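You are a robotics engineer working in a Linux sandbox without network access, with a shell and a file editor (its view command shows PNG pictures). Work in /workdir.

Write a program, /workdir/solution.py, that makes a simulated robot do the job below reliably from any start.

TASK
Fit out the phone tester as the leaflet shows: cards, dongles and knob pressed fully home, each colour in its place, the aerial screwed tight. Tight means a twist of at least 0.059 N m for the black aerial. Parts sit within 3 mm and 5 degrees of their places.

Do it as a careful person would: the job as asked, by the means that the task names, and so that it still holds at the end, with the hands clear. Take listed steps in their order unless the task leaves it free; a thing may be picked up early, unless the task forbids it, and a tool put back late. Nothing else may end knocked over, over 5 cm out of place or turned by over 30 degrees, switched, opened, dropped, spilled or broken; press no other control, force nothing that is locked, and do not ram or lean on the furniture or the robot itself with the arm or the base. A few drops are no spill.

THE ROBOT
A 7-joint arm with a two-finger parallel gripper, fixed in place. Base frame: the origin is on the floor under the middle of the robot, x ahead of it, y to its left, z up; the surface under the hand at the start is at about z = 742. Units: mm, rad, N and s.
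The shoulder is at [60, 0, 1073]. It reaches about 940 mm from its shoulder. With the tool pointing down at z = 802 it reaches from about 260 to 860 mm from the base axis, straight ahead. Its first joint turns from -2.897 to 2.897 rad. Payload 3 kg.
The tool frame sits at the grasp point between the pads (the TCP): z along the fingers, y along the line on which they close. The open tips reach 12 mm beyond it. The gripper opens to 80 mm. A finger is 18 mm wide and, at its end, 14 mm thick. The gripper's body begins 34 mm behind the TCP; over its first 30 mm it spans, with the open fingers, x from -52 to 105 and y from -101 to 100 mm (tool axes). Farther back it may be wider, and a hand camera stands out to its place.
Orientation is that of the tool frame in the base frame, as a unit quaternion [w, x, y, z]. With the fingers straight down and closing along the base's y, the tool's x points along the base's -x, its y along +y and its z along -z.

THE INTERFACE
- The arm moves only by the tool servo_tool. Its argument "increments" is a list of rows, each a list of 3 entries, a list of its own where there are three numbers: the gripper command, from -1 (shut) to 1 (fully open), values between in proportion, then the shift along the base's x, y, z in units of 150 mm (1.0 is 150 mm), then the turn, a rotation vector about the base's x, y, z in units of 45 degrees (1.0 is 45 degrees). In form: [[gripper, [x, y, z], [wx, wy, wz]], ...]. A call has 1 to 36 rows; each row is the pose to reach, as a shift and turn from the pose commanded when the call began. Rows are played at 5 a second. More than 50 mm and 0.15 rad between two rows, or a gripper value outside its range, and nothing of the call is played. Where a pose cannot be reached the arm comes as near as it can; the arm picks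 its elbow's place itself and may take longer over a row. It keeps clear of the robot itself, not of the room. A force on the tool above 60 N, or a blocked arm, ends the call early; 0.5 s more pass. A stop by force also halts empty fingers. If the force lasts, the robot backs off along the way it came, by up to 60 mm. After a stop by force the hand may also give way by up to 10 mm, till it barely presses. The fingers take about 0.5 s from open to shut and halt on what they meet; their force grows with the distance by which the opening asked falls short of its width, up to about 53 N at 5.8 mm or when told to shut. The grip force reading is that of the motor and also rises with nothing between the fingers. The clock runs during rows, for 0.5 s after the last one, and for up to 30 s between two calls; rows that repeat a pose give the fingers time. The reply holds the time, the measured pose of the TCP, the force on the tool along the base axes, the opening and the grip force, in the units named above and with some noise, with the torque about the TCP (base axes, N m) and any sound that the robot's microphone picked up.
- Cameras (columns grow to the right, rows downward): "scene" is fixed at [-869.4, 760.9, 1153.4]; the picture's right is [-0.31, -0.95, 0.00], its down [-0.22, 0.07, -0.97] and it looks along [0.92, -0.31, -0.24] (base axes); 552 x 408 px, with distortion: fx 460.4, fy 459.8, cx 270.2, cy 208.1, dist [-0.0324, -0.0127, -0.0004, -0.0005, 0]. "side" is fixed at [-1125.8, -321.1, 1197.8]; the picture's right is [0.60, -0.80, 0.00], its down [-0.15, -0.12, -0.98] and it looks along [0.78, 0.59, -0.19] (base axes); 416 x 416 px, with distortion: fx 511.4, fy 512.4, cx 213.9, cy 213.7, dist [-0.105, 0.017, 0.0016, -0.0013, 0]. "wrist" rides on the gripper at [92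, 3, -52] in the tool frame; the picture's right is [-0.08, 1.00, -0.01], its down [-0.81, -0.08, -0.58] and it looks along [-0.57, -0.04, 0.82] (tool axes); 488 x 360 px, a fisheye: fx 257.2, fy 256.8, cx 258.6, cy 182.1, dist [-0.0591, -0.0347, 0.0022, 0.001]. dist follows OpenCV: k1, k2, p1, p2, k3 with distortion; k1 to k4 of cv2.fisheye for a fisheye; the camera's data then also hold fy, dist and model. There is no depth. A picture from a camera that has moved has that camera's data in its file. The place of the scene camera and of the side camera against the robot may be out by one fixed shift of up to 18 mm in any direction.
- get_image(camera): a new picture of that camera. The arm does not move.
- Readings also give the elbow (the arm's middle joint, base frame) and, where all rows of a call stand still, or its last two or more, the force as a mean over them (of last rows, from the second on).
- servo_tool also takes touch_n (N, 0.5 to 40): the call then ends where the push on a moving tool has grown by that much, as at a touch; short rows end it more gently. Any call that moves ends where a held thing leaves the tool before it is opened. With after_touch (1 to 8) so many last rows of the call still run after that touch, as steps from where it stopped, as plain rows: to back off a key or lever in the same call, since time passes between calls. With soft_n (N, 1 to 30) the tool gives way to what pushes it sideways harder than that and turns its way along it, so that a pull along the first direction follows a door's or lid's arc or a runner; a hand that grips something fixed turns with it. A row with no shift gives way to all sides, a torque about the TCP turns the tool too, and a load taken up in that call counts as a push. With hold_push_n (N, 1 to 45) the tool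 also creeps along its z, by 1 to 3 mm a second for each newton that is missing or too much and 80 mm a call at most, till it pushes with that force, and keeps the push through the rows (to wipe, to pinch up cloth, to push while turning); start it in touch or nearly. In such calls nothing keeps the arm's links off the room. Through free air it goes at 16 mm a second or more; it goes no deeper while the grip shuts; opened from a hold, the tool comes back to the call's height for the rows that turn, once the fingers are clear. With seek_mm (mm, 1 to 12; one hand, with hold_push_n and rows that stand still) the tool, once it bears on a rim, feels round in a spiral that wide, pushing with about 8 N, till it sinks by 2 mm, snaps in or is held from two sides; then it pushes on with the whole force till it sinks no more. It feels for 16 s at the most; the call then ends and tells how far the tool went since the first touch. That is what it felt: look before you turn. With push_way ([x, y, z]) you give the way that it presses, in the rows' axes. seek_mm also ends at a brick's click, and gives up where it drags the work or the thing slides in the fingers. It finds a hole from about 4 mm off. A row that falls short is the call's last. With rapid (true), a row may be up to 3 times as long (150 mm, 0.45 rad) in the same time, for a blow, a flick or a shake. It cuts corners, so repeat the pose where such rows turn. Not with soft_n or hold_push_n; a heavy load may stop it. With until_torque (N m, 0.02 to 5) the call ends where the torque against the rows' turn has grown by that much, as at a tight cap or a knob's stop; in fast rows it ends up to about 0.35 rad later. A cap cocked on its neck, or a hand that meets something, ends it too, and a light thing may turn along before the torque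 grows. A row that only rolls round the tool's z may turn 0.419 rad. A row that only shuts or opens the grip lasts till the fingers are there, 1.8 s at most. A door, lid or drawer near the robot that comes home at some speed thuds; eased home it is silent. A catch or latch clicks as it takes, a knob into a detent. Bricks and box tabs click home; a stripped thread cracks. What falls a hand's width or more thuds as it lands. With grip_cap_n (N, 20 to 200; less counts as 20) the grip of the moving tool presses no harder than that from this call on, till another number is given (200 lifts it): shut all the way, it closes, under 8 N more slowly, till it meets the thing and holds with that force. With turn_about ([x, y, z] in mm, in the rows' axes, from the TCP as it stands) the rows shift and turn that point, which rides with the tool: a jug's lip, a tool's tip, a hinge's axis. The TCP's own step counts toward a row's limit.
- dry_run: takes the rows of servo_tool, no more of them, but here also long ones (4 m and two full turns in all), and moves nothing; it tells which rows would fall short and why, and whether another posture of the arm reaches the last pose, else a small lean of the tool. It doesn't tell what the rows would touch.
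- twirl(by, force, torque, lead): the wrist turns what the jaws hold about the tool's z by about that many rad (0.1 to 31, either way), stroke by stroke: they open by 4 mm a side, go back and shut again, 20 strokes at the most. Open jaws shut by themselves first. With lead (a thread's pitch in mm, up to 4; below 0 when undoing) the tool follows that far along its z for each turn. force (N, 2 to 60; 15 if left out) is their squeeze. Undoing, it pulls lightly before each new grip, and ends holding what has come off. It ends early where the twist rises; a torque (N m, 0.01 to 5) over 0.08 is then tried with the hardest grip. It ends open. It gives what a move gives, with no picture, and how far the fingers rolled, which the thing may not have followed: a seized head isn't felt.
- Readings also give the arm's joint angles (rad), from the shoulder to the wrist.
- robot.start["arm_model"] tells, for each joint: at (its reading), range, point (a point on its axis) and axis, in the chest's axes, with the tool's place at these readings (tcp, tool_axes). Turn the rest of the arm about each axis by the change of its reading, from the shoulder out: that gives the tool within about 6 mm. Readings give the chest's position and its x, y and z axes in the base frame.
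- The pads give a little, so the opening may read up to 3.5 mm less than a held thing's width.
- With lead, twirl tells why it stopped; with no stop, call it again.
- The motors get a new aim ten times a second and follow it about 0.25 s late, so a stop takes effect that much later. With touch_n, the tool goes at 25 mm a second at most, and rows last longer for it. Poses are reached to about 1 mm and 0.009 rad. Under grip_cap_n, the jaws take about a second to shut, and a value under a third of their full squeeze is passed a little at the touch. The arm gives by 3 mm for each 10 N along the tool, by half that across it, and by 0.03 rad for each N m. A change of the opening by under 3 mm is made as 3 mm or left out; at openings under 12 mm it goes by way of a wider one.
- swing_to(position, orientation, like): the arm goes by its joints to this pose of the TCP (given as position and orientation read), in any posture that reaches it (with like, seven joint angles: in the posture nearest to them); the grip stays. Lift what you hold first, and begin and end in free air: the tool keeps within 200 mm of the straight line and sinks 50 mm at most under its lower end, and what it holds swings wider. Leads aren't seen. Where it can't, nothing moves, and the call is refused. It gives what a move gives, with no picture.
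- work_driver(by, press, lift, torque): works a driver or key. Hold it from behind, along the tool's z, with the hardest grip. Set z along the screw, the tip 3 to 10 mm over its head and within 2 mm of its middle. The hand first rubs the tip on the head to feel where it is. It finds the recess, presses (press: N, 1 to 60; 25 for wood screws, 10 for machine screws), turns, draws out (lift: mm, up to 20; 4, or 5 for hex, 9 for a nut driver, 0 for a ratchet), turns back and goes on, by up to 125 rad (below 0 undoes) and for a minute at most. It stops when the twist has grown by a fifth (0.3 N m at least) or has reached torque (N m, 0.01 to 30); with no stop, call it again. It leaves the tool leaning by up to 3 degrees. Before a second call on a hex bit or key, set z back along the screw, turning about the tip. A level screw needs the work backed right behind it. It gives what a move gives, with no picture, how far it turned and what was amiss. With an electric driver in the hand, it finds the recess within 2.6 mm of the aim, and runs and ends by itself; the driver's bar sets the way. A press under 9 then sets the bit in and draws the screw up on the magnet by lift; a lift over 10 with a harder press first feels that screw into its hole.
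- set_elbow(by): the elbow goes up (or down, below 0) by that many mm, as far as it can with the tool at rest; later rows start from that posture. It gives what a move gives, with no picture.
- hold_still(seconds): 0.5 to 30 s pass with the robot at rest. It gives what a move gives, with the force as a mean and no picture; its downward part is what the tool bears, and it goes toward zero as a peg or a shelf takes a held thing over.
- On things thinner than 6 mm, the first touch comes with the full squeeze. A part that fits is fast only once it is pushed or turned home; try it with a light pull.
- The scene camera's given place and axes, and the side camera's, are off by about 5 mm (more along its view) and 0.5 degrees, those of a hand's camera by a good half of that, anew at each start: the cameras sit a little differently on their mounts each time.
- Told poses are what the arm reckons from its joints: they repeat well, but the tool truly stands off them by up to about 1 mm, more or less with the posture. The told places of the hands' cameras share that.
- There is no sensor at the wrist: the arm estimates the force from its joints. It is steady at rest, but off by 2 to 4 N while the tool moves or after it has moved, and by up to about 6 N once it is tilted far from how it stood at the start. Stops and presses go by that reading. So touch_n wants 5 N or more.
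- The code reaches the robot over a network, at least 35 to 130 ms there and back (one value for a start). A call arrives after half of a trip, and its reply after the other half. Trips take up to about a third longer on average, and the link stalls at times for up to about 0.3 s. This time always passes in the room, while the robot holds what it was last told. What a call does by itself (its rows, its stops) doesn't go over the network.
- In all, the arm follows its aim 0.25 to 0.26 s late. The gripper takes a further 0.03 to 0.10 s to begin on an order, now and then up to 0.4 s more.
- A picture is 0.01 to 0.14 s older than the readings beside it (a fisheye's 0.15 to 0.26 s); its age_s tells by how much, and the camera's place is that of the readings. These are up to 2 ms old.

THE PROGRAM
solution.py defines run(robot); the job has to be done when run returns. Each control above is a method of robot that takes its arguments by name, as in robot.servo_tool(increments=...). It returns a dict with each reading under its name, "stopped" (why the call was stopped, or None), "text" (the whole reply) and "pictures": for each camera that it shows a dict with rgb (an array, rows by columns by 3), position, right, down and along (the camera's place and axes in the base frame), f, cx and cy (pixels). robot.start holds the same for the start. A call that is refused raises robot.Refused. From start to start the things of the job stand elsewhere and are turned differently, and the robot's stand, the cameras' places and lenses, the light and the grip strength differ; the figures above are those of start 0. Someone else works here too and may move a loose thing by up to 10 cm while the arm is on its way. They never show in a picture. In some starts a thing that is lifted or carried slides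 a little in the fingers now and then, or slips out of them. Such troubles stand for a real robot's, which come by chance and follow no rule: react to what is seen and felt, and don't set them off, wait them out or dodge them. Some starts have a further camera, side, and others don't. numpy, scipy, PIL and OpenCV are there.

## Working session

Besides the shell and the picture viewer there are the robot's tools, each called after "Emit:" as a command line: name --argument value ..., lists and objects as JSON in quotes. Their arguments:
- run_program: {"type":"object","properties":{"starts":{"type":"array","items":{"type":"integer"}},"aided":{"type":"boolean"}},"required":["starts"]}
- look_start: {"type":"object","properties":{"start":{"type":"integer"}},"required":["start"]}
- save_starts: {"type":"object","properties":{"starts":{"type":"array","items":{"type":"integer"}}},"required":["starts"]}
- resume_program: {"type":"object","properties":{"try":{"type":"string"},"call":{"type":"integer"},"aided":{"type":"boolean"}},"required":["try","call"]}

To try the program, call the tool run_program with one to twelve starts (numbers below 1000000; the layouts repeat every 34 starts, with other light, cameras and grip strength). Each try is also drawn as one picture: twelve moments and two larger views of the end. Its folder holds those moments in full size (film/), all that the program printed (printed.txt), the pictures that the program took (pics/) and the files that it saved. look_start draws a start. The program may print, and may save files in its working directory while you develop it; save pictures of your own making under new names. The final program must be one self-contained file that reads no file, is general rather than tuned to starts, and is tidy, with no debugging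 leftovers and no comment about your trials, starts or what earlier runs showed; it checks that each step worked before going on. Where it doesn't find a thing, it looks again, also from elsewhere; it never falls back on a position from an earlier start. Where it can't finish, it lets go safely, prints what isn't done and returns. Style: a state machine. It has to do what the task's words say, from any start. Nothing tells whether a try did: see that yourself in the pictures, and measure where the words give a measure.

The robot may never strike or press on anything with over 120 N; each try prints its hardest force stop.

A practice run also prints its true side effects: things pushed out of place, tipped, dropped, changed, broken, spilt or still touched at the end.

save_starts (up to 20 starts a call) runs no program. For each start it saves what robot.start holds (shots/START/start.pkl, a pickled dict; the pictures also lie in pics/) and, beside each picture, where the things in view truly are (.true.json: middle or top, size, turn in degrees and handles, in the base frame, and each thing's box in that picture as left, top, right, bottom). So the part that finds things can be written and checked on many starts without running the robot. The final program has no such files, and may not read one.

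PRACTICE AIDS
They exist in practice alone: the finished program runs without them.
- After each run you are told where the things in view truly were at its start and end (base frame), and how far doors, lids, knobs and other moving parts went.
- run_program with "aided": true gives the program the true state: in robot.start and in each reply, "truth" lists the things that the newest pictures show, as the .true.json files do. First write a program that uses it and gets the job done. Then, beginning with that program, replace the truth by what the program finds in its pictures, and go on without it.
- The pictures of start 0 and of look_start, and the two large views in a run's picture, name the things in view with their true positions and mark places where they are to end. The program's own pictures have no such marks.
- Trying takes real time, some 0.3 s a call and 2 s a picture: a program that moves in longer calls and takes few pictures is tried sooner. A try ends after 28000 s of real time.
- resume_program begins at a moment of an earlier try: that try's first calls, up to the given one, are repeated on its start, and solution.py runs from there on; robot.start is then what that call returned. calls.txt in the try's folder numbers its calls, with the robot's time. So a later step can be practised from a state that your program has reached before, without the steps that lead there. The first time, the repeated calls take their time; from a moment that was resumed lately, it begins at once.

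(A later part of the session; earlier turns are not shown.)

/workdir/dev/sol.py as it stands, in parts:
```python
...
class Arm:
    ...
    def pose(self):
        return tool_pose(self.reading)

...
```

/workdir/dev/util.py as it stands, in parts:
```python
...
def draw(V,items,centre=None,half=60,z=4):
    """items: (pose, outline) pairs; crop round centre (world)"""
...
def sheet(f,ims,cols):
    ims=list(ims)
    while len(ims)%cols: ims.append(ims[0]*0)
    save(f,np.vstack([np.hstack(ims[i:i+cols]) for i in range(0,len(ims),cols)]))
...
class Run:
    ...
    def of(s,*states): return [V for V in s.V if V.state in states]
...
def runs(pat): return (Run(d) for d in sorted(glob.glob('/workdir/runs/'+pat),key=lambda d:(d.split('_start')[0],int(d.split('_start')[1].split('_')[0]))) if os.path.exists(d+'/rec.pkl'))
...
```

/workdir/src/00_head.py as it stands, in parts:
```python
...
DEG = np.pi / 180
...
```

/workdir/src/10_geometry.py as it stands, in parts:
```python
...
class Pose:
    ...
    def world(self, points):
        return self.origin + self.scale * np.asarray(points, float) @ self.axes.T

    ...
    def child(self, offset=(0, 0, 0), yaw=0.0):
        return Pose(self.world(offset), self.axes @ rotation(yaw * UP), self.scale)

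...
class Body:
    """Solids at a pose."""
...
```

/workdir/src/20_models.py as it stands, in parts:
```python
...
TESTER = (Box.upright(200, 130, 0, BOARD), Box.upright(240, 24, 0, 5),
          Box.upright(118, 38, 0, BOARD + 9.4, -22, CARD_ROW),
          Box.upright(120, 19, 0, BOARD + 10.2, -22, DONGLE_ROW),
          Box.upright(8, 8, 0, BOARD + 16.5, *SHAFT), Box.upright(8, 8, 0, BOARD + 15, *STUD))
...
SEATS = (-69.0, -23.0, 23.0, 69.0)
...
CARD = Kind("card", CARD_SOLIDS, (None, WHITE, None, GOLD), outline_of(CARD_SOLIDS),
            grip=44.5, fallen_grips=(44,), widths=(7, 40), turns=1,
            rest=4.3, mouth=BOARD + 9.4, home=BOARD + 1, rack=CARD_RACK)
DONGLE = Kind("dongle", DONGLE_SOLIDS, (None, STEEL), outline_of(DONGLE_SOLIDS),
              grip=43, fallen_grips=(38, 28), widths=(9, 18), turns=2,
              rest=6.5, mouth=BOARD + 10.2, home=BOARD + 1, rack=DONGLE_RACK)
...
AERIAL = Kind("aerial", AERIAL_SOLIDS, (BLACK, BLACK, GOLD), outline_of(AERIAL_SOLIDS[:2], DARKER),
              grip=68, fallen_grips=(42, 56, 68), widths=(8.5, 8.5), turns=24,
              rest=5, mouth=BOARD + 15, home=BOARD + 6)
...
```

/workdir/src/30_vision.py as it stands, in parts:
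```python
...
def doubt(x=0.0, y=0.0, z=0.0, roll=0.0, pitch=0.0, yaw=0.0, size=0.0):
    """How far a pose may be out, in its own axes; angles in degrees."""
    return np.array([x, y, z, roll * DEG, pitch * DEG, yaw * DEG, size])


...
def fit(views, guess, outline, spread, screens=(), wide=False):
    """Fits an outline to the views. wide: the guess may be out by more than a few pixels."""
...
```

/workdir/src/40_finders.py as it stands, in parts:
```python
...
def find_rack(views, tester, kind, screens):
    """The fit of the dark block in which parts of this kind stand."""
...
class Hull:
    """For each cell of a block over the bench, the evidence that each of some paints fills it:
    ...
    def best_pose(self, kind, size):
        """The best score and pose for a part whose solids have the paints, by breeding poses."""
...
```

```bash
cd /workdir; cat src/50_arm.py src/60_plan.py src/70_job.py
```

```text
# ---------------------------------------------------------------------------------------------
# The arm
# ---------------------------------------------------------------------------------------------

WIDE_OPEN = 80.0
HAND_LENGTH, WRIST_OFFSET = 207.0, 88.0
ARM_SPANS = (200.0, 715.0)
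MOST_ROWS = 36


def hand_axes(heading, pitch=0.0):
    """Fingers down and the camera facing the heading; a positive pitch raises its gaze."""
    return rotation(heading * UP) @ rotation((0, -pitch, 0)) @ np.diag([-1.0, 1.0, -1.0])


@dataclass(frozen=True, eq=False)
class Posture:
    """Roughly how the arm stands for a pose of the tool."""
    span: float      # from the shoulder to the wrist
    roll: float      # of the last joint, from the middle of its range
    forearm: Pose


class Arm:
    """Moves the robot by poses of its tool, and keeps its latest reading."""

    def __init__(self, robot):
        self.robot, self.reading, self.mount = robot, robot.start, Mount()
        model = robot.start["arm_model"]
        self.shoulder = np.add(robot.start["chest position"], model["point"][1])
        self.most_roll = np.ptp(model["range"][6]) / 2
        self.camera = told_camera(robot.start["pictures"]["wrist"]).within(self.pose)
        self.asked_opening = WIDE_OPEN
        self.snapped = False

    @property
    def pose(self):
        return tool_pose(self.reading)

    @property
    def opening(self):
        return self.reading["width"]

    @property
    def force(self):
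        return np.array(self.reading.get("mean force", self.reading["ft_force"]), float)

    def posture(self, tool):
        x, y, z = tool.axes.T
        flange = tool.origin - HAND_LENGTH * z - self.shoulder
        span = np.hypot(flange @ z, length(np.cross(flange, z)) - WRIST_OFFSET)
        dip = 0.8 * np.arccos(min(span / 730, 1))
        along = np.cos(dip) * towards(bearing(flange)) - np.sin(dip) * UP
        hinge = unit(np.cross(along, z))
        outward = np.cross(z, hinge)
        middle = np.mean(self.robot.start["arm_model"]["range"][6])
        return Posture(span, wrap(np.arctan2(outward @ y, -outward @ x) - middle),
                       Pose(self.shoulder + flange - WRIST_OFFSET * outward,
                            np.column_stack([along, hinge, np.cross(along, hinge)])))

    def path(self, waypoints, stride, turn):
        """Poses from the first waypoint on, turning the way that the last joint allows."""
        poses = []
        for start, goal in zip(waypoints, waypoints[1:]):
            tilt, shift = swing(start.axes[:, 2], goal.axes[:, 2]), goal.origin - start.origin
            first, last, untwisted = (self.posture(pose).roll for pose in
                                      (start, goal, Pose(goal.origin, rotation(tilt) @ start.axes)))
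            twist = last - first - wrap(untwisted - first)
            count = int(max(length(shift) / stride, np.hypot(length(tilt), twist) / turn)) + 1
            poses += [Pose(start.origin + share * shift,
                           rotation(share * tilt) @ start.axes @ rotation(share * twist * UP))
                      for share in np.arange(1, count + 1) / count]
        return poses

    def rows(self, poses, since):
        return [[2 * self.asked_opening / WIDE_OPEN - 1, ((pose.origin - since.origin) / 150).tolist(),
                 (rotation_vector(pose.axes @ since.axes.T) / (45 * DEG)).tolist()] for pose in poses]

    def can_follow(self, waypoints):
        poses = self.path([self.pose, *waypoints], 150, 0.6)
        return "would fall short" not in self.robot.dry_run(increments=self.rows(poses, self.pose))

    def note(self, reading):
        self.reading = reading
        self.snapped |= "snap" in str(reading.get("heard"))

    def move(self, *waypoints, stride=35.0, rest=1, **options):
        """Goes through the waypoints. With touch_n, tells whether it stopped at a touch."""
        since = self.pose
        poses = self.path([since, *waypoints], stride, 0.14)
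        poses += poses[-1:] * rest
        while poses:
            some, poses = poses[:MOST_ROWS], poses[MOST_ROWS:]
            self.note(self.robot.servo_tool(increments=self.rows(some, since), **options))
            since, stopped = some[-1], self.reading["stopped"]
            if stopped and options and self.opening > 1:
                return True
            if stopped and not options:
                raise Setback(f"the arm was stopped: {stopped}")
            if any(key.startswith("out of reach") for key in self.reading):
                raise Setback("the arm fell short")
            if stopped:
                return True
        return False

    def settle(self, goal):
        """Takes out what is left of the way to a pose."""
        for _ in range(2):
            left = goal.within(self.pose)
            if length(left.origin) > 0.2 or length(rotation_vector(left.axes)) > 0.003:
                self.move(goal, stride=10, rest=2)

    def jaws(self, opening):
        self.asked_opening = float(np.clip(opening, 0, WIDE_OPEN))
        self.move(self.pose)

    def view(self):
        picture = self.robot.get_image(camera="wrist")["pictures"]["wrist"]
        return View(picture, told_camera(picture).holder(self.camera), self.opening, self.mount)

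    def press(self, unloaded, most_force, lowest):
        """Presses down in steps, giving way sideways, till something snaps; then eases off."""
        start, asked = self.pose.origin, np.zeros(3)
        for _ in range(30):
            load = self.force - unloaded
            if self.snapped or load[2] > most_force or self.pose.origin[2] < lowest:
                break
            step = np.append(0.12 * load[:2], -2.0)
            asked += step
            self.move(self.pose.shifted(step), rest=2)
        self.move(self.pose.shifted(self.pose.origin - start - asked), stride=5, rest=2)


# ---------------------------------------------------------------------------------------------
# Choosing grasps, viewpoints and routes that keep clear of everything
# ---------------------------------------------------------------------------------------------

HOVER = 35.0
STROKE = 150 * DEG


@dataclass(eq=False)
class Part:
    kind: Kind
    name: str
    home: Pose
    pose: Pose = None    # where it was last seen
    fitted: bool = False


class Scene:
    """What is known of the things on the bench."""

    def __init__(self):
        self.tester, self.leaflet, self.racks, self.parts = None, None, {}, []

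    def bodies(self, without=None):
        bodies = [Body(pose, kind.rack) for kind, pose in self.racks.items()]
        bodies += [Body(part.pose, part.kind.solids) for part in self.parts
                   if part.pose and part is not without]
        if self.tester:
            bodies.append(Body(self.tester, TESTER))
        if self.leaflet:
            bodies.append(Body(sheet_of(self.leaflet), SHEET))
        return bodies


@dataclass(frozen=True, eq=False)
class Grasp:
    kind: Kind
    held: Pose       # the part within the tool's frame
    width: float

    @property
    def opening(self):
        return self.width + 14


class Space:
    """The free room for the arm while it deals with one part."""
    PLENTY = 25.0

    def __init__(self, arm, scene, without=None):
        self.arm = arm
        self.bench = scene.tester.origin[2] if scene.tester else ROUGH_BENCH_HEIGHT
        self.points = np.vstack([np.empty((0, 3))]
                                + [body.surface() for body in scene.bodies(without)])
        self.camera = Box(*(arm.camera.world((0, 0, -8))[:, None] + (-17, 17)))

    def gap_to(self, body):
        corners = body.surface(np.inf)
        low, high = corners.min(axis=0), corners.max(axis=0)
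        near = ((self.points > low - self.PLENTY) & (self.points < high + self.PLENTY)).all(axis=1)
        gap = body.distance(self.points[near]).min(initial=self.PLENTY)
        return gap if low[2] > self.bench + 1 else -1.0

    def gap(self, tool, opening, grasp=None):
        """The room round the arm, and round what it holds; negative if it cannot be there."""
        posture = self.arm.posture(tool)
        if not ARM_SPANS[0] < posture.span < ARM_SPANS[1]:
            return -1.0
        if abs(posture.roll) > self.arm.most_roll - 0.03:
            return -1.0
        bodies = [Body(tool, fingers(opening)), Body(tool, (*PALM, *WRIST, self.camera)),
                  Body(posture.forearm, FOREARM)]
        if grasp:
            bodies.append(Body(tool.carrying(grasp.held), grasp.kind.solids))
        return min(self.gap_to(body) for body in bodies)

    def awkwardness(self, tool, opening):
        """Zero for a roomy pose with the wrist in mid range, infinite for an impossible one."""
        gap = self.gap(tool, opening)
        if gap < 0.5 or self.arm.posture(tool.raised(HOVER)).span > ARM_SPANS[1]:
            return np.inf
        return 4 * (1 / gap - 1 / self.PLENTY) + (self.arm.posture(tool).roll / self.arm.most_roll) ** 6

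    def route(self, goal, grasp=None):
        """Waypoints to the goal, over whatever stands between, or None."""
        start, opening = self.arm.pose, self.arm.opening
        for rise in (0, 15, 35, 60, 100, 150, 220):
            level = min(start.origin[2], goal.origin[2]) + rise
            ends = [pose.raised(max(level - pose.origin[2], 0)) for pose in (start, goal)]
            if (all(self.gap(pose, opening, grasp) > 10
                    for pose in ends + self.arm.path(ends, 15, 0.12))
                    and self.arm.can_follow([*ends, goal])):
                return [*ends, goal]
        return None

    def placing(self, grasp, place):
        """The awkwardness and the tool's pose for the best way to set a held part in a place."""
        tools = [place.child(yaw=2 * np.pi * turn / grasp.kind.turns).holder(grasp.held)
                 for turn in range(grasp.kind.turns)]
        return least((self.awkwardness(tool, grasp.opening), tool) for tool in tools)

    def grasping(self, part, place):
        """The awkwardness and the best grasp to take a part from where it is to a place."""
        kind, size, best = part.kind, part.pose.scale, (np.inf, None)
        headings = np.linspace(0, 2 * np.pi, max(kind.turns, 4), endpoint=False)
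        for pitch in sorted(np.arange(-60, 61, 6) * DEG, key=abs):
            for heading in headings:
                by_edges = int(abs(np.sin(heading)) > 0.5 and kind.widths[1] > kind.widths[0])
                tool = Pose(size * kind.grip_height * UP, hand_axes(heading, pitch))
                grasp = Grasp(kind, Pose.level((0, 0, 0), 0, size).within(tool),
                              size * kind.widths[by_edges])
                cost = 3 * abs(pitch) + 2 * by_edges
                if cost < best[0]:
                    cost += self.awkwardness(part.pose.holder(grasp.held), grasp.opening)
                if cost < best[0]:
                    best = least([best, (cost + self.placing(grasp, place)[0], grasp)])
        return best

    def screwing(self, point):
        """The tool's pose from which a whole stroke is free; it leans only if it has to."""
        outward = towards(bearing(point - self.arm.shoulder))
        for lean in np.arange(0, 9, 0.5) * DEG:
            tools = [Pose(point, rotation(lean * np.cross(outward, UP)) @ hand_axes(heading))
                     for heading in np.arange(0, -360, -15) * DEG]
            costs = np.array([self.awkwardness(tool, 20) for tool in tools])
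            worst = np.max([np.roll(costs, -ahead) for ahead in range(11)], axis=0)
            if worst.min() < np.inf:
                return tools[worst.argmin()]
        raise Setback("there is no room to turn the aerial")


def least(scored):
    return min(scored, key=lambda entry: entry[0])


# ---------------------------------------------------------------------------------------------
# The job
# ---------------------------------------------------------------------------------------------

TIGHTENING_TORQUE = 0.09


class State(Enum):
    LOCATE = auto()
    SURVEY = auto()
    CHOOSE = auto()
    PICK = auto()
    INSERT = auto()
    PRESS = auto()
    SCREW = auto()
    FINISH = auto()
    END = auto()


class Job:
    def __init__(self, robot):
        self.arm, self.scene = Arm(robot), Scene()
        self.part, self.grasp = None, None

    def run(self):
        self.state = State.LOCATE
        while self.state is not State.END:
            self.state = getattr(self, self.state.name.lower())()

    def space(self, without=None):
        return Space(self.arm, self.scene, without)

    def travel(self, goal, without=None):
        route = self.space(without).route(goal, self.grasp)
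        if not route:
            raise Setback("there is no free way")
        self.arm.move(*route, rest=2)

    def look(self, target, heading, pitch=0.0, distance=220.0):
        """A view of the target, from as nearly that side as there is room for."""
        space = self.space()
        changes = itertools.product(np.arange(-180, 180, 20) * DEG, (0, 0.2, -0.2, 0.4, 0.6), (0, 60, 120))
        for turn, tilt, back in sorted(changes, key=lambda change: np.abs(change) @ (1, 2, 0.007)):
            axes = hand_axes(heading + turn, pitch + tilt)
            gaze = Pose(target - axes @ self.arm.camera.world((0, 0, distance + back)), axes)
            route = space.gap(gaze, self.arm.opening) > 20 and space.route(gaze)
            if route:
                self.arm.move(*route, rest=2)
                return self.arm.view()
        raise Setback("there is no room to look")

    def locate(self):
        tester = spot_tester(self.arm.view())
        first = bearing(self.arm.pose.origin - self.arm.shoulder)
        for turn in np.array([0, -40, 40, -80, -120]) * DEG:
            if tester is None:
                spot = self.arm.shoulder + 430 * towards(first + turn)
                spot[2] = ROUGH_BENCH_HEIGHT + 300
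                self.travel(Pose(spot, hand_axes(first + turn)))
                tester = spot_tester(self.arm.view())
        if tester is None:
            raise Setback("the tester was not found")
        self.scene.tester = tester
        return State.SURVEY

    def survey(self):
        scene, tester = self.scene, self.scene.tester
        ahead = tester.yaw + QUARTER
        views = [self.look(tester.world((0, 20, 0)), ahead, 0, 380)]
        scene.tester = tester = fit(views, tester, tester_outline, doubt(9, 9, 6, yaw=1, size=0.03), wide=True).pose
        scene.leaflet = find_leaflet(views, tester, []).pose
        for spot, turn, pitch, distance in (((-130, -30, 0), 50, -0.2, 330), ((0, 0, BOARD), 80, 0.3, 220),
                                            ((0, 0, BOARD), 0, -0.4, 190), ((0, 0, BOARD), -70, 0, 200),
                                            ((130, -30, 0), -50, -0.2, 330)):
            views.append(self.look(tester.world(spot), ahead + turn * DEG, pitch, distance))
        for spread, wide in ((doubt(5, 5, 5, yaw=1), True), (doubt(1, 1, 1), False)):
            fits = [fit([view], tester, tester_outline, spread, wide=wide) for view in views]
            tester = calibrate([trace for found in fits if found.support > 0.7 for trace in found.traces],
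                               tester, self.arm.mount)
        scene.tester = tester
        scene.leaflet = find_leaflet(views[:1], tester, []).pose
        plan = self.look(sheet_of(scene.leaflet).world((*PLAN_MIDDLE, 0)), scene.leaflet.yaw + QUARTER, 0.15, 240)
        views.append(plan)
        white, cards, dongles = read_plan(plan, scene.leaflet)
        for kind in (CARD, DONGLE):
            scene.racks[kind] = find_rack(views, tester, kind.rack, scene.bodies()).pose
        seats = [scene.racks[CARD].child((0, y, CARD.rest)) for y in SEATS]
        names = name_colours([colour_at(views, seat.world(lattice((-9, 9), 0, (41, 44)))) for seat in seats], white, CARD_COLOURS)
        for x, (name, turn) in zip(COLUMNS, cards):
            seat = seats[names.index(name)]
            scene.parts.append(Part(CARD, f"{name} card", tester.child((x, CARD_ROW, CARD.home), turn),
                                    seat.child(yaw=tab_turn(views, seat, 46))))
        seats = [scene.racks[DONGLE].child((0, y, DONGLE.rest)) for y in SEATS]
        names = name_colours([colour_at(views, seat.world(lattice((-5, 5), 0, (36, 46)))) for seat in seats], white, DONGLE_COLOURS)
        for x, name in zip(COLUMNS, dongles):
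            scene.parts.append(Part(DONGLE, f"{name} dongle", tester.child((x, DONGLE_ROW, DONGLE.home), QUARTER),
                                    seats[names.index(name)]))
        scene.parts.append(Part(KNOB, "knob", tester.child((*SHAFT, KNOB.home)), find_knob(views, tester, scene.bodies()).pose))
        scene.parts.append(Part(AERIAL, "aerial", tester.child((*STUD, AERIAL.home)), find_aerial(views, tester, scene.bodies()).pose))
        return State.CHOOSE

    def choose(self):
        self.part = next((part for part in self.scene.parts if not part.fitted), None)
        return State.PICK if self.part else State.FINISH

    def pick(self):
        arm, part = self.arm, self.part
        _, grasp = self.space(part).grasping(part, part.home)
        if not grasp:
            raise Setback("there is no room to grasp it")
        arm.jaws(grasp.opening + 16)
        self.travel(part.pose.holder(grasp.held).raised(HOVER))
        found = fit([arm.view()], part.pose, part.kind.outline, doubt(1.5, 1.5))
        if found.support < 0.4:
            raise Setback(f"it is not where it was {found.support}")
        part.pose = found.pose
        tool = part.pose.holder(grasp.held)
        arm.jaws(grasp.opening)
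        if arm.move(tool.raised(HOVER - 10), tool, stride=5, touch_n=10):
            raise Setback("the hand met something")
        arm.settle(tool)
        arm.jaws(0)
        if not -4 < arm.opening - grasp.width < 3:
            raise Setback("the jaws did not close on it")
        self.grasp, part.pose = grasp, None
        arm.move(tool.raised(HOVER), stride=8)
        return State.INSERT

    def insert(self):
        arm, part, grasp = self.arm, self.part, self.grasp
        _, tool = self.space().placing(grasp, part.home)
        depth = part.home.scale * (part.kind.mouth - part.kind.home)
        self.travel(tool.raised(depth + 14))
        arm.view()
        arm.settle(tool.raised(depth + 3))
        arm.view()
        unloaded, arm.snapped = arm.force, False
        arm.move(tool, stride=1.5, rest=2, touch_n=6)
        arm.move(arm.pose, rest=2)
        if arm.pose.origin[2] - tool.origin[2] > depth - 0.3:
            raise Setback("on the rim")
        arm.press(unloaded, 4 if part.kind is AERIAL else 45, tool.origin[2] - 2)
        self.grasp, part.pose = None, part.home
        arm.jaws(grasp.width + 10)
        if part.kind is AERIAL:
            return State.SCREW
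        arm.move(tool.raised(HOVER), stride=15, rest=2)
        arm.view()
        part.fitted = True
        return State.CHOOSE

    def screw(self):
        arm, part = self.arm, self.part
        tool = self.space(part).screwing(part.home.world((0, 0, AERIAL.grip_height)))
        arm.view()
        for _ in range(6):
            arm.settle(tool)
            arm.note(arm.robot.twirl(by=4 * STROKE, force=30, torque=TIGHTENING_TORQUE, lead=THREAD_PITCH))
            if arm.reading["stopped"]:
                break
        arm.jaws(30)
        arm.move(arm.pose.raised(HOVER), stride=15, rest=2)
        arm.view()
        part.fitted = True
        return State.CHOOSE

    def finish(self):
        self.arm.jaws(WIDE_OPEN)
        self.look(self.scene.tester.world((0, 0, 40)), self.scene.tester.yaw + QUARTER, 0, 240)
        return State.END


def run(robot):
    Job(robot).run()
```

```bash
cd /workdir; cat dev/util.py dev/tail.py dev/build.sh dev/ed.py dev/t9.py; ls runs dev
```

```text
from sol import *
import pickle,time,sys
from cam import save
def draw(V,items,centre=None,half=60,z=4):
    """items: (pose, outline) pairs; crop round centre (world)"""
    im=cv2.resize(V.rgb.astype(np.uint8),None,fx=z,fy=z,interpolation=cv2.INTER_CUBIC)
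    for k,(pose,ol) in enumerate(items):
        e=ol(pose.local(V.eye)); px=V.project(pose.world(e.points))
        for p in px: cv2.circle(im,tuple(np.round((p+.5)*z-.5).astype(int).tolist()),0 if z<3 else 1,[(0,255,0),(255,0,255),(255,255,0)][k%3],-1)
    if centre is not None:
        c=np.round(V.project(centre)*z).astype(int); h=int(half*z); c=np.clip(c,0,[im.shape[1],im.shape[0]])
        im=np.pad(im,((h,h),(h,h),(0,0)))[c[1]:c[1]+2*h,c[0]:c[0]+2*h]
    return np.ascontiguousarray(im[::-1,::-1])
def label(im,t): cv2.putText(im,str(t),(3,14),0,0.5,(255,255,0),1); return im
def sheet(f,ims,cols):
    ims=list(ims)
    while len(ims)%cols: ims.append(ims[0]*0)
    save(f,np.vstack([np.hstack(ims[i:i+cols]) for i in range(0,len(ims),cols)]))
def old(s):
    d=pickle.load(open(f'/workdir/runs/006_start{s}/views.pkl','rb')); m=Mount()
    Vs=[View(v,tool_pose({'position':v['tcp'],'orientation':v['q']}),80,m) for v in d['views']]
    T=spot_tester(Vs[0]); use=Vs[:2]+Vs[4:11]
    for k in range(2):
        tr=[t for V in use for t in fit([V],T,tester_outline,doubt(5,5,5,yaw=1) if k==0 else doubt(1,1,1),wide=k==0).traces]
        T=calibrate(tr,T,m)
    return Vs,T,{t['name']:t for t in d['truth']}
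np.set_printoptions(precision=2,suppress=True,linewidth=170)
import glob,os
class Run:
    def __init__(s,d):
        s.name=os.path.basename(d.rstrip('/')); s.d=D=pickle.load(open(d+'/rec.pkl','rb')); st=D['start']
        s.mount=Mount(); s.mount.error=D['mount']; s.cam=told_camera(st['pictures']['wrist']).within(tool_pose(st))
        P=lambda v:v and Pose(**v)
        s.tester=P(D['tester']); s.leaflet=P(D['leaflet']); s.racks={k:P(v) for k,v in D['racks'].items()}
        s.K={k.name:k for k in (CARD,DONGLE,KNOB,AERIAL)}; s.V=[]; s.truth0={t['name']:t for t in st.get('truth',[])}
        for r in D['rec']:
            V=View(r['pic'],told_camera(r['pic']).holder(s.cam),r['width'],s.mount)
            V.n,V.state,V.part,V.held,V.pose,V.home,V.width=r['n'],r['state'],r['part'],P(r['held']),P(r['pose']),P(r['home']),r['width']
            V.truth={short(t['name']):t for t in r['truth'] or []}; V.kind=V.part and s.K[V.part.split()[-1]]; s.V.append(V)
        s.truth0={short(n):t for n,t in s.truth0.items()}
        for V in s.of('SURVEY','LOCATE','READ','INVENTORY'): s.truth0={**V.truth,**s.truth0}
    def of(s,*states): return [V for V in s.V if V.state in states]
def short(n): return n.replace(' test','').replace('silver ','').replace('black aerial','aerial')
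def runs(pat): return (Run(d) for d in sorted(glob.glob('/workdir/runs/'+pat),key=lambda d:(d.split('_start')[0],int(d.split('_start')[1].split('_')[0]))) if os.path.exists(d+'/rec.pkl'))
from cam import grid
def orth(V,P,ra,rb,res,y=0,st=10):
    A,B=np.meshgrid(np.arange(ra[0],ra[1],res),np.arange(rb[1],rb[0],-res))
    im=cv2.remap(V.rgb,V.project(P.world(np.stack([A,A*0+y,B],-1))).astype(np.float32),None,cv2.INTER_CUBIC)
    return grid((255*(np.clip(im,0,255)/255)**.7).astype(np.uint8),ra,rb,res,st)


# ---- dev recorder (not part of the final program)
import pickle, traceback, time
np.set_printoptions(precision=1, suppress=True, linewidth=200)
LOG, REC, JOB = [], [], []
KEYS = ('time_s','position','orientation','ft_force','moment','width','finger_force','joint angles','elbow','chest position','chest axes','text','pictures','truth','stopped','mean force',"joints allow a turn about the tool's z of")
def log(*a): LOG.append(' '.join(str(x) for x in a))
class Spy:
    def __init__(s, robot): s.robot, s.start, s.Refused, s.n = robot, robot.start, robot.Refused, 0
    def __getattr__(s, name):
        def call(**kw):
            s.n += 1; r = getattr(s.robot, name)(**kw); j = JOB[0]; T = j.scene.tester
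            tag = f"{s.n} {j.state.name} {j.part.name if j.part else ''} {name[:5]}"
            extra = {k: v for k, v in r.items() if k not in KEYS}
            if name == 'dry_run':
                if 'would fall short' in r: log(tag, str(extra)[:200])
                return r
            if name == 'get_image':
                REC.append(dict(n=s.n, state=j.state.name, part=j.part.name if j.part else None, pic=r['pictures']['wrist'], width=j.arm.opening, truth=r.get('truth'),
                                held=j.grasp and vars(j.grasp.held), pose=j.part and j.part.pose and vars(j.part.pose), home=j.part and vars(j.part.home)))
                log(tag); return {k: v for k, v in r.items() if k != 'truth'}
            P = tool_pose(r); where = P.origin; A = np.eye(3)
            if T: A = T.axes; where = (P.origin - T.origin) @ A
            foot = '' if not j.grasp else f"foot{(P.carrying(j.grasp.held).origin - j.part.home.origin) @ A}"
            log(tag, {k: v for k, v in kw.items() if k not in ('increments', 'camera')} or '', 't', r['time_s'], where, foot, 'F', np.array(r.get('mean force', r['ft_force'])) @ A, 'w', r['width'],
                'q7 %.2f/%.2f' % (r['joint angles'][6], j.arm.posture(P).roll - .785), r['stopped'] or '', extra or '')
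            return {k: v for k, v in r.items() if k != 'truth'}
        return call
def run(robot):
    job = Job(Spy(robot)); JOB.append(job); t = time.process_time()
    try: job.run()
    except Exception: e = traceback.format_exc(); log(e); print(job.state, job.part and job.part.name, e[-160:])
    sc = job.scene; log('cpu', time.process_time() - t)
    pickle.dump(dict(start=robot.start, rec=REC, mount=job.arm.mount.error, tester=sc.tester and vars(sc.tester), leaflet=sc.leaflet and vars(sc.leaflet),
                     racks={k.name: vars(p) for k, p in sc.racks.items()}, parts=[(p.kind.name, p.name, vars(p.home), p.pose and vars(p.pose), p.fitted) for p in sc.parts]), open('rec.pkl', 'wb'))
    open('log.txt', 'w').write('\n'.join(LOG) + '\n')
#!/bin/bash
cd /workdir; cat src/*.py > dev/sol.py; cat src/*.py $1 > solution.py; python3 -c "import ast;ast.parse(open('/workdir/solution.py').read())"
def edit(p,*pairs):
    import glob
    p=glob.glob('/workdir/src/'+p+'*')[0] if p.isdigit() else p
    s=open(p).read()
    for a,b in pairs:
        if isinstance(a,tuple): i=s.index(a[0]); j=s.index(a[1],i) if a[1] else len(s); s=s[:i]+b+s[j:]
        else: assert a in s,a; s=s.replace(a,b)
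    open(p,'w').write(s)
from util import *
for R in runs(sys.argv[1]):
    S=R.of('SURVEY','READ'); T=R.tester; o=[]; B=[Body(T,TESTER)]; t=time.time()
    for k in (CARD,DONGLE):
        f=find_rack(S,T,k,B); o+=[(T.local(f.pose.origin)*T.scale).round(1)[:2],round(wrap(f.pose.yaw-T.yaw)/DEG,1),round(f.support,2)]
        B+=[Body(f.pose,k.rack)]+[Body(f.pose.child((0,y,k.rest)),k.solids) for y in SEATS]
    for n,F in (('knob',find_knob),('aerial',find_aerial)):
        f=F(S,T,B); o+=[n,(f.pose.origin-R.truth0[n]['centre'])[:2].round(1),round(f.support,2)]
    print(R.name,*o,round(time.time()-t))
dev:
base.py
build.sh
cal20.pkl
cal22.pkl
cal3.pkl
cal8.pkl
cam.py
dims.py
ed.py
exp.py
fit0.py
mkexp.py
sheet.py
sol.py
t1.py
t10.py
t11.py
t12.py
t2.py
t3.py
t4.py
t5.py
t6.py
t7.py
t8.py
t9.py
tail.py
util.py

runs:
003_start11
004_start0
005_start13
006_start20
006_start22
006_start3
006_start8
007_start20
008_start20
009_start20
010_start20
011_start20
012_start20
013_start20
014_start0
015_start8
016_start0
016_start1
016_start13
016_start2
016_start20
016_start22
016_start23
016_start3
016_start4
016_start5
016_start7
016_start9
017_start8
```

```bash
cd /workdir; ls runs/016_start2 runs/016_start2/film runs/017_start8; cat dev/exp.py | head -60; cat dev/sheet.py; sed -n 1,60p runs/016_start2/log.txt | cut -c1-220
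```

```text
runs/016_start2:
calls.txt
film
film.png
log.txt
pics
printed.txt
rec.pkl
solution.py

runs/016_start2/film:
00_0s.png
01_27s.png
02_62s.png
03_78s.png
04_103s.png
05_134s.png
06_168s.png
07_211s.png
08_262s.png
09_309s.png
10_385s.png
11_495s.png

runs/017_start8:
calls.txt
film
film.png
log.txt
pics
printed.txt
rec.pkl
solution.py


# ---- dev recorder (not part of the final program)
import pickle, traceback, time
np.set_printoptions(precision=1, suppress=True, linewidth=200)
LOG, REC, JOB = [], [], []
KEYS = ('time_s','position','orientation','ft_force','moment','width','finger_force','joint angles','elbow','chest position','chest axes','text','pictures','truth','stopped','mean force',"joints allow a turn about the tool's z of")
def log(*a): LOG.append(' '.join(str(x) for x in a))
class Spy:
    def __init__(s, robot): s.robot, s.start, s.Refused, s.n = robot, robot.start, robot.Refused, 0
    def __getattr__(s, name):
        def call(**kw):
            s.n += 1; r = getattr(s.robot, name)(**kw); j = JOB[0]; T = j.scene.tester
            tag = f"{s.n} {j.state.name} {j.part.name if j.part else ''} {name[:5]}"
            extra = {k: v for k, v in r.items() if k not in KEYS}
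            if name == 'dry_run':
                if 'would fall short' in r: log(tag, str(extra)[:200])
                return r
            if name == 'get_image':
                REC.append(dict(n=s.n, state=j.state.name, part=j.part.name if j.part else None, pic=r['pictures']['wrist'], width=j.arm.opening, truth=r.get('truth'),
                                held=j.grasp and vars(j.grasp.held), pose=j.part and j.part.pose and vars(j.part.pose), home=j.part and vars(j.part.home)))
                log(tag); return {k: v for k, v in r.items() if k != 'truth'}
            P = tool_pose(r); where = P.origin; A = np.eye(3)
            if T: A = T.axes; where = (P.origin - T.origin) @ A
            foot = '' if not j.grasp else f"foot{(P.carrying(j.grasp.held).origin - j.part.home.origin) @ A}"
            log(tag, {k: v for k, v in kw.items() if k not in ('increments', 'camera')} or '', 't', r['time_s'], where, foot, 'F', np.array(r.get('mean force', r['ft_force'])) @ A, 'w', r['width'],
                'q7 %.2f/%.2f' % (r['joint angles'][6], j.arm.posture(P).roll - .785), r['stopped'] or '', extra or '')
            return {k: v for k, v in r.items() if k != 'truth'}
        return call
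def run(robot):
    job = Job(Spy(robot)); JOB.append(job); t = time.process_time()
    try: job.run()
    except Exception: e = traceback.format_exc(); log(e); print(job.state, job.part and job.part.name, e[-160:])
    sc = job.scene; log('cpu', time.process_time() - t)
    pickle.dump(dict(start=robot.start, rec=REC, mount=job.arm.mount.error, tester=sc.tester and vars(sc.tester), leaflet=sc.leaflet and vars(sc.leaflet),
                     racks={k.name: vars(p) for k, p in sc.racks.items()}, parts=[(p.kind.name, p.name, vars(p.home), p.pose and vars(p.pose), p.fitted) for p in sc.parts]), open('rec.pkl', 'wb'))
    open('log.txt', 'w').write('\n'.join(LOG) + '\n')

def insert(self):
    arm, part, grasp = self.arm, self.part, self.grasp
    _, tool = self.space().placing(grasp, part.home)
    home = tool.carrying(grasp.held); i = self.scene.parts.index(part) % 4 if part.kind.rack else 0
    depth = part.home.scale * (part.kind.mouth - part.kind.home)
    self.travel(tool.raised(depth + 14))
    def say(t): 
        p = arm.pose.carrying(grasp.held).within(home); log('##', part.name, t, (p.origin - (0, 0, depth)), rotation_vector(p.axes) / DEG, arm.reading.get('heard', ''), {k: v for k, v in arm.reading.items() if k not in KEYS and not k.startswith('stopped')} or '', (arm.reading['stopped'] or '')[:200] if 'seek' in t else '')
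    def at(x, y, z, rx=0, ry=0, rz=0): return home.nudged(np.array([x, y, z + depth, rx * DEG, ry * DEG, rz * DEG, 0])).holder(grasp.held)
    trials = {0: [(1.5, 0), (2.3, 0), (3.2, 0), (0, 1.5), (0, 2.3), (0, 3.2)], 1: [(0, 0, 0, 4), (0, 0, 0, 8), (0, 0, 0, 0, 4), (0, 0, 0, 0, 8), (0, 0, 5, 0)]}.get(i, [])
    for t in trials[:3 if not part.kind.rack else 9]:
        arm.settle(at(*t[:2], 5, *t[2:])); arm.move(at(*t[:2], -5.5, *t[2:]), stride=1.5, rest=2, touch_n=6); say(str(t))
        arm.move(at(*t[:2], 5, *t[2:]), stride=4)
    off = [(2.5, 2.5), (-3, 0), (0, -3), (-2, 2)][i]
    arm.settle(at(*off, 3)); unloaded, arm.snapped = arm.force, False
    arm.move(at(*off, -5.5), stride=1.5, rest=2, touch_n=6); say('rim')
    arm.note(arm.robot.servo_tool(increments=arm.rows([arm.pose] * 3, arm.pose), hold_push_n=10, seek_mm=5, push_way=[0, 0, -1])); say('seek')
    arm.move(arm.pose, rest=2)
    arm.press(unloaded, 4 if part.kind is AERIAL else 35, tool.origin[2] - 2); say('pressed')
    self.grasp, part.pose = None, part.home
    arm.jaws(grasp.width + 10)
    if part.kind is AERIAL:
import cv2,sys,numpy as np
out,cols,sc=sys.argv[1],int(sys.argv[2]),float(sys.argv[3])
ims=[]
for f in sys.argv[4:]:
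    im=cv2.imread(f)
    if 'wrist' in f: im=im[::-1,::-1]
    im=cv2.resize(im,None,fx=sc,fy=sc,interpolation=cv2.INTER_CUBIC).copy()
    cv2.putText(im,f.split('/')[-1][:-4],(5,18),0,0.55,(0,255,255),1); ims.append(im)
h=max(i.shape[0] for i in ims); w=max(i.shape[1] for i in ims)
ims=[np.pad(i,((0,h-i.shape[0]),(0,w-i.shape[1]),(0,0))) for i in ims]
while len(ims)%cols: ims.append(ims[0]*0)
cv2.imwrite(out,np.vstack([np.hstack(ims[i:i+cols]) for i in range(0,len(ims),cols)]))
1 LOCATE  get_i
3 SURVEY  servo  t 9.1 [  11.6 -122.4  258.4]  F [-1.   0.7 -0.2] w 79.9 q7 -0.53/-0.45  
4 SURVEY  get_i
6 SURVEY  servo  t 14.6 [-64.4 -62.3 235.4]  F [-0.5  1.   0.1] w 79.9 q7 -1.10/-1.02  
7 SURVEY  get_i
9 SURVEY  servo  t 17.4 [ 82.5  -7.3 133.9]  F [-0.6  0.4 -0.5] w 79.9 q7 -2.10/-2.04  
10 SURVEY  get_i
12 SURVEY  servo  t 21.3 [  7.1  15.3 132. ]  F [0.3 0.5 0.9] w 79.9 q7 -0.42/-0.33  
13 SURVEY  get_i
15 SURVEY  servo  t 24.9 [-30.  -19.4 137.7]  F [-0.1  1.8 -0.5] w 79.9 q7 0.58/0.88  
16 SURVEY  get_i
18 SURVEY  servo  t 27.4 [ 77.4 -77.8 235. ]  F [ 0.4  0.3 -0.9] w 79.9 q7 0.12/0.32  
19 SURVEY  get_i
21 SURVEY  servo  t 33.8 [171.4  65.5 174.5]  F [-0.8  0.6  0.1] w 79.9 q7 -0.48/-0.30  
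22 SURVEY  get_i
23 PICK green card servo  t 50.3 [171.5  65.5 174.6]  F [-1.   0.2 -0.3] w 36.2 q7 -0.48/-0.30  
25 PICK green card servo  t 54.6 [-191.   -86.3   79.7]  F [-1.   1.4  0.6] w 36.2 q7 -1.77/-1.68  
26 PICK green card get_i
27 PICK green card servo  t 55.7 [-191.   -86.3   79.7]  F [-0.8  1.6  0.7] w 20.2 q7 -1.77/-1.68  
28 PICK green card servo {'touch_n': 10} t 58.0 [-191.5  -86.3   44.8]  F [-0.3  0.7 -0.4] w 20.2 q7 -1.77/-1.68  
29 PICK green card servo  t 59.2 [-190.5  -86.8   43.9]  F [-1.5  0.8 -0.2] w 20.2 q7 -1.77/-1.68  
30 PICK green card servo  t 60.4 [-190.9  -86.8   45.2]  F [-1.2  1.4 -0.9] w 20.2 q7 -1.78/-1.69  
31 PICK green card servo  t 61.6 [-190.9  -86.5   45.4]  F [-1.2  2.  -0.6] w 5.7 q7 -1.78/-1.70  
32 PICK green card servo  t 63.4 [-190.7  -87.7   79.4] foot[-117.6 -116.4   12.5] F [-2.2  1.  -1. ] w 5.7 q7 -1.76/-1.68  
34 INSERT green card servo  t 67.5 [-73.8  29.4  89.4] foot[-0.8  0.7 22.5] F [-1.   0.9 -0.7] w 5.7 q7 -0.46/-0.26  
35 INSERT green card get_i
36 INSERT green card servo  t 68.9 [-72.6  28.6  77.9] foot[ 0.4 -0.3 11. ] F [-1.   0.7  0.6] w 5.7 q7 -0.47/-0.26  
37 INSERT green card servo  t 70.1 [-72.6  28.6  78. ] foot[ 0.1 -0.1 11.1] F [-1.2  1.4  1. ] w 5.7 q7 -0.47/-0.26  
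38 INSERT green card get_i
39 INSERT green card servo {'touch_n': 6} t 72.8 [-72.8  29.5  68.6] foot[0.4 0.8 1.7] F [-0.2  1.8  3.6] w 5.7 q7 -0.47/-0.26  
40 INSERT green card servo  t 73.9 [-72.8  29.5  68.6] foot[0.4 0.8 1.7] F [-0.2  1.8  3.6] w 5.7 q7 -0.47/-0.26  
41 INSERT green card servo  t 75.1 [-72.9  29.8  67.2] foot[0.  1.1 0.3] F [-1.4 -1.5  6.4] w 5.7 q7 -0.47/-0.26  {'heard': 'snap'}
42 INSERT green card servo  t 76.2 [-72.9  29.8  67.3] foot[0.  1.1 0.4] F [-1.4 -1.2  5.3] w 5.7 q7 -0.47/-0.26  
43 INSERT green card servo  t 77.8 [-72.9  29.8  67.2]  F [-0.7  0.1  1. ] w 16.5 q7 -0.47/-0.26  
44 INSERT green card servo  t 79.4 [-73.   28.1  99.9]  F [ 0.4  1.1 -1. ] w 16.5 q7 -0.46/-0.26  
45 INSERT green card get_i
46 PICK red card servo  t 80.7 [-73.   28.1  99.8]  F [ 0.8  1.2 -1.3] w 36.7 q7 -0.46/-0.26  
48 PICK red card servo  t 84.6 [-191.5    2.6   80.1]  F [1.  1.3 0.3] w 36.7 q7 -1.72/-1.67  
49 PICK red card get_i
50 PICK red card servo  t 85.8 [-191.6    2.5   80. ]  F [1.  1.3 0.3] w 20.5 q7 -1.72/-1.67  
51 PICK red card servo {'touch_n': 10} t 88.4 [-189.9    1.2   44.8]  F [-1.  -0.4 -0.9] w 20.5 q7 -1.72/-1.67  
52 PICK red card servo  t 89.5 [-190.9    1.1   44.9]  F [-0.7 -0.9 -1.3] w 20.5 q7 -1.72/-1.67  
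53 PICK red card servo  t 90.7 [-190.9    1.1   44.8]  F [-0.7 -0.9 -1.4] w 20.5 q7 -1.72/-1.67  
54 PICK red card servo  t 91.9 [-190.9    1.3   45. ]  F [-0.7 -1.1  0.4] w 6.8 q7 -1.72/-1.67  
55 PICK red card servo  t 93.6 [-190.3    1.6   78.6] foot[-152.   -27.2   11.7] F [-0.7  0.4 -1.2] w 6.8 q7 -1.72/-1.67  
57 INSERT red card servo  t 98.2 [-38.3  28.4  89.5] foot[ 0.2 -0.5 22.6] F [-0.5 -0.  -1. ] w 6.8 q7 -0.49/-0.31  
58 INSERT red card get_i
59 INSERT red card servo  t 99.7 [-38.3  29.4  78. ] foot[ 0.1  0.5 11.1] F [-1.1  0.4  0.5] w 6.8 q7 -0.49/-0.31  
60 INSERT red card servo  t 100.8 [-38.6  28.   78.2] foot[-0.1 -1.  11.3] F [-1.3  1.6  0.4] w 6.8 q7 -0.49/-0.31  
61 INSERT red card get_i
62 INSERT red card servo {'touch_n': 6} t 103.5 [-38.4  29.3  67. ] foot[-0.1  0.8  0.1] F [-1.1  0.7  1.1] w 6.8 q7 -0.50/-0.31  {'heard': 'snap'}
63 INSERT red card servo  t 104.6 [-38.4  29.3  67. ] foot[-0.1  0.8  0.1] F [-0.9  0.9  0.8] w 6.8 q7 -0.50/-0.31  
64 INSERT red card servo  t 105.8 [-38.4  29.3  67. ] foot[-0.1  0.8  0.1] F [-0.8  0.9  0.9] w 6.8 q7 -0.50/-0.31  
65 INSERT red card servo  t 106.9 [-38.6  29.   66.7]  F [-1.1  0.7 -0.2] w 16.7 q7 -0.50/-0.31  
66 INSERT red card servo  t 108.5 [-38.1  28.4 101.6]  F [-0.8 -0.6 -1. ] w 16.7 q7 -0.50/-0.31  
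67 INSERT red card get_i
68 PICK black card servo  t 109.8 [-38.   28.4 101.6]  F [-0.9 -0.7 -0.9] w 36.7 q7 -0.50/-0.31  
70 PICK black card servo  t 113.7 [-191.3   46.3   79.5]  F [-0.6  0.4 -0.8] w 36.7 q7 1.17/1.49  
71 PICK black card get_i
72 PICK black card servo  t 115.0 [-191.2   46.4   79.5]  F [-0.4  0.2 -0.9] w 20.8 q7 1.17/1.49  
```

View /workdir/start0/pics/000_scene.png

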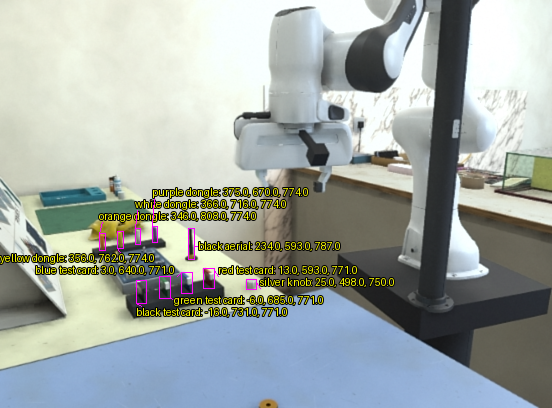

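```bash
cd /workdir; dev/build.sh dev/tail.py; cd dev; cat > t13.py <<'E'
from util import *
R=next(runs(sys.argv[1])); S=R.of('SURVEY','READ')
sheet('/workdir/v/a.png',[draw(V,[],z=1) for V in S[:6]],3)
E
python3 t13.py 016_start2; cat cam.py | head -30
```

```text
import numpy as np, cv2, json, glob, pickle
from scipy.spatial.transform import Rotation as Rot
def load(f):
    d=json.load(open(f[:-4]+'.json')); d={k:(np.array(v,float) if isinstance(v,list) else v) for k,v in d.items()}
    d['rgb']=cv2.imread(f)[:,:,::-1].copy(); return d
def proj(c,P,cal=np.zeros(6)):
    A=np.array([c['right'],c['down'],c['along']])
    X=((np.asarray(P,float)-c['position'])@A.T-cal[:3])@Rot.from_rotvec(cal[3:]).as_matrix()
    r=np.hypot(X[...,0],X[...,1])+1e-9; t=np.arctan2(r,X[...,2]); k=c['dist']; t2=t*t
    td=t*(1+t2*(k[0]+t2*(k[1]+t2*(k[2]+t2*k[3]))))
    td=np.where(t>1.25,10,td)
    return np.stack([c['f']*td*X[...,0]/r+c['cx'],c['fy']*td*X[...,1]/r+c['cy']],-1)
def ortho(c,o,a,b,ra,rb,res,cal=np.zeros(6)):
    A,B=np.meshgrid(np.arange(ra[0],ra[1],res),np.arange(rb[1],rb[0],-res))
    uv=proj(c,o+A[...,None]*a+B[...,None]*b,cal).astype(np.float32)
    return cv2.remap(c['rgb'],uv[...,0],uv[...,1],cv2.INTER_CUBIC)
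def grid(im,ra,rb,res,st=10):
    im=im.copy(); ov=im.copy()
    for x in range(int(np.ceil(ra[0]/st))*st,int(ra[1]),st):
        X=int((x-ra[0])/res); cv2.line(ov,(X,0),(X,9999),(255,255,0),1); cv2.putText(im,str(x),(X+1,10),0,0.35,(255,0,0),1);cv2.putText(ov,str(x),(X+1,10),0,0.35,(255,0,0),1)
    for y in range(int(np.ceil(rb[0]/st))*st,int(rb[1]),st):
        Y=int((rb[1]-y)/res); cv2.line(ov,(0,Y),(9999,Y),(255,255,0),1); cv2.putText(im,str(y),(0,Y-1),0,0.35,(255,0,0),1);cv2.putText(ov,str(y),(0,Y-1),0,0.35,(255,0,0),1)
    return cv2.addWeighted(im,.8,ov,.2,0)
def truth(s):
    th={}
    for f in glob.glob(f'/workdir/shots/{s}/pics/*.true.json'):
        for t in json.load(open(f))['things']: th[t['name']]=t
    return th
def save(f,im): cv2.imwrite(f,np.ascontiguousarray(im[:,:,::-1]))
```

View /workdir/v/a.png

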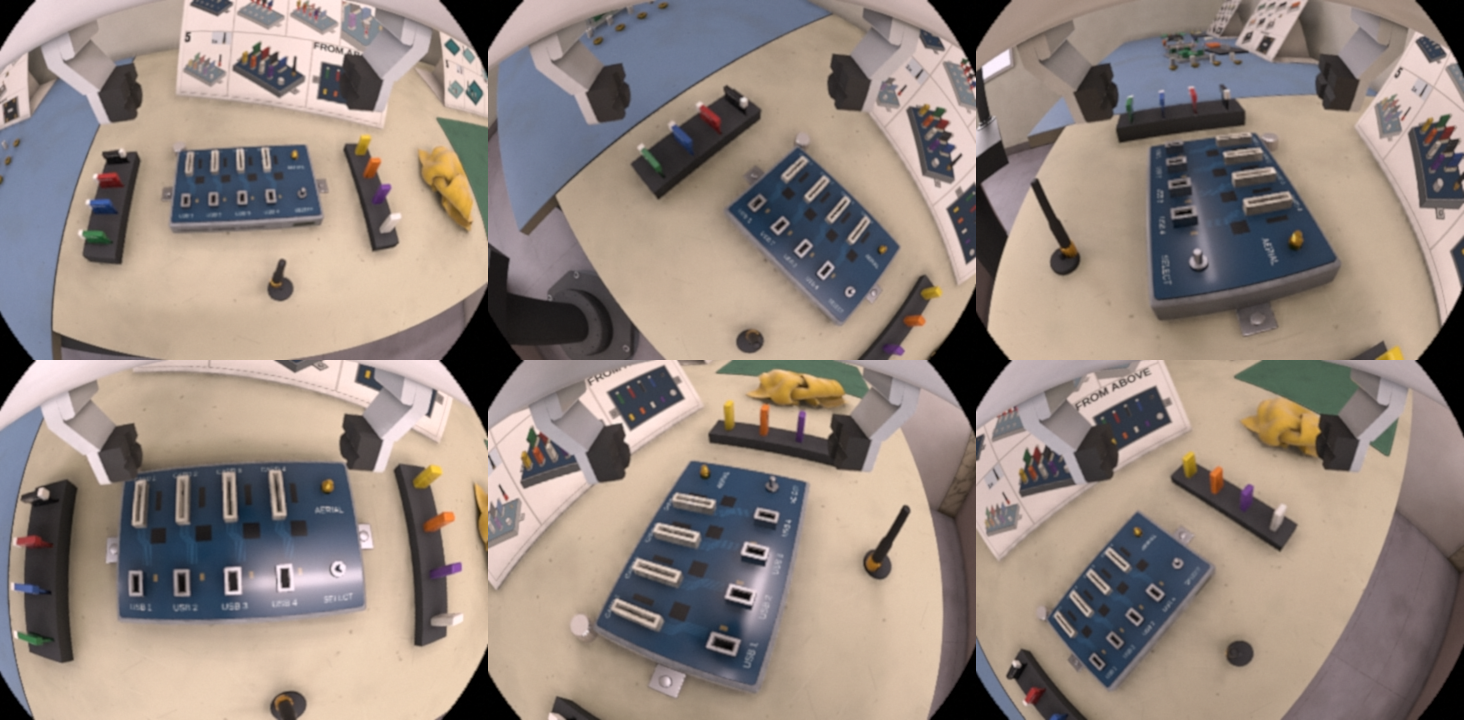

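```bash
cd /workdir/dev; cat > t14.py <<'E'
from util import *
for R in runs(sys.argv[1]):
    S=R.of('SURVEY','READ'); T=R.tester; o=[]; B=[Body(T,TESTER)]
    for k in (CARD,DONGLE):
        f=find_rack(S,T,k,B)
        B+=[Body(f.pose,k.rack)]+[Body(f.pose.child((0,y,k.rest)),k.solids) for y in SEATS]
    t=time.time()
    H=Hull(S,T.origin,380,4.5,[np.array(p)*.9 for p in AERIAL.paints],B); t1=time.time()
    sc,P=H.best_pose(AERIAL,T.scale); t2=time.time()
    f=fit(S,P,AERIAL.outline,doubt(2,2,2,3,3),B,wide=True)
    print(R.name,round(sc,2),(P.world(AERIAL.middle)-R.truth0['aerial']['centre']).round(1),round(P.tilt/DEG),'fit',(f.pose.world(AERIAL.middle)-R.truth0['aerial']['centre']).round(1),round(f.pose.tilt/DEG,1),round(f.support,2),round(t1-t,1),round(t2-t1,1),flush=True)
E
python3 t14.py '016_*'
```

```text
016_start0 0.46 [115.3 389.3  26.7] 68 fit [121.  391.   36.4] 56.7 0.34 6.0 0.6
016_start1 0.44 [-127.   -75.5   73.7] 8 fit [-128.8  -75.    67.3] 13.1 0.34 6.3 0.5
016_start2 0.45 [-228.   -35.4   87.6] 140 fit [-231.1  -30.8   84.4] 144.4 0.38 5.9 0.6
016_start3 0.53 [-413.6 -216.8  -23. ] 38 fit [-409.1 -201.4  -30.7] 43.9 0.33 6.4 0.6
016_start4 0.55 [236.5 258.   -1.8] 73 fit [245.  255.4   3.3] 72.5 0.63 6.4 0.5
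016_start5 0.41 [-265.6 -245.3  -27.4] 49 fit [-259.9 -240.5  -29.5] 52.2 0.38 6.1 0.5
016_start7 0.54 [-211.1 -190.8  -27.4] 50 fit [-209.6 -195.9  -26.3] 44.4 0.09 6.5 0.5
016_start9 0.55 [-159.3 -178.5  -28.4] 47 fit [-156.1 -175.3  -39.4] 54.2 0.11 6.7 0.6
016_start13 0.58 [ -49.3 -116.9  -18.4] 12 fit [ -43.1 -108.   -17. ] 22.7 0.26 6.7 0.5
016_start20 0.55 [-150.5 -162.6  -23. ] 37 fit [-147.9 -162.   -25.3] 33.0 0.22 7.3 0.6
016_start22 0.53 [-38.4 350.5   2.7] 129 fit [-36.7 348.7  -1.8] 127.1 0.28 6.9 0.6
016_start23 0.34 [-257. -125.  -19.] 17 fit [-255.1 -127.   -22.7] 16.4 0.36 6.5 0.6
```

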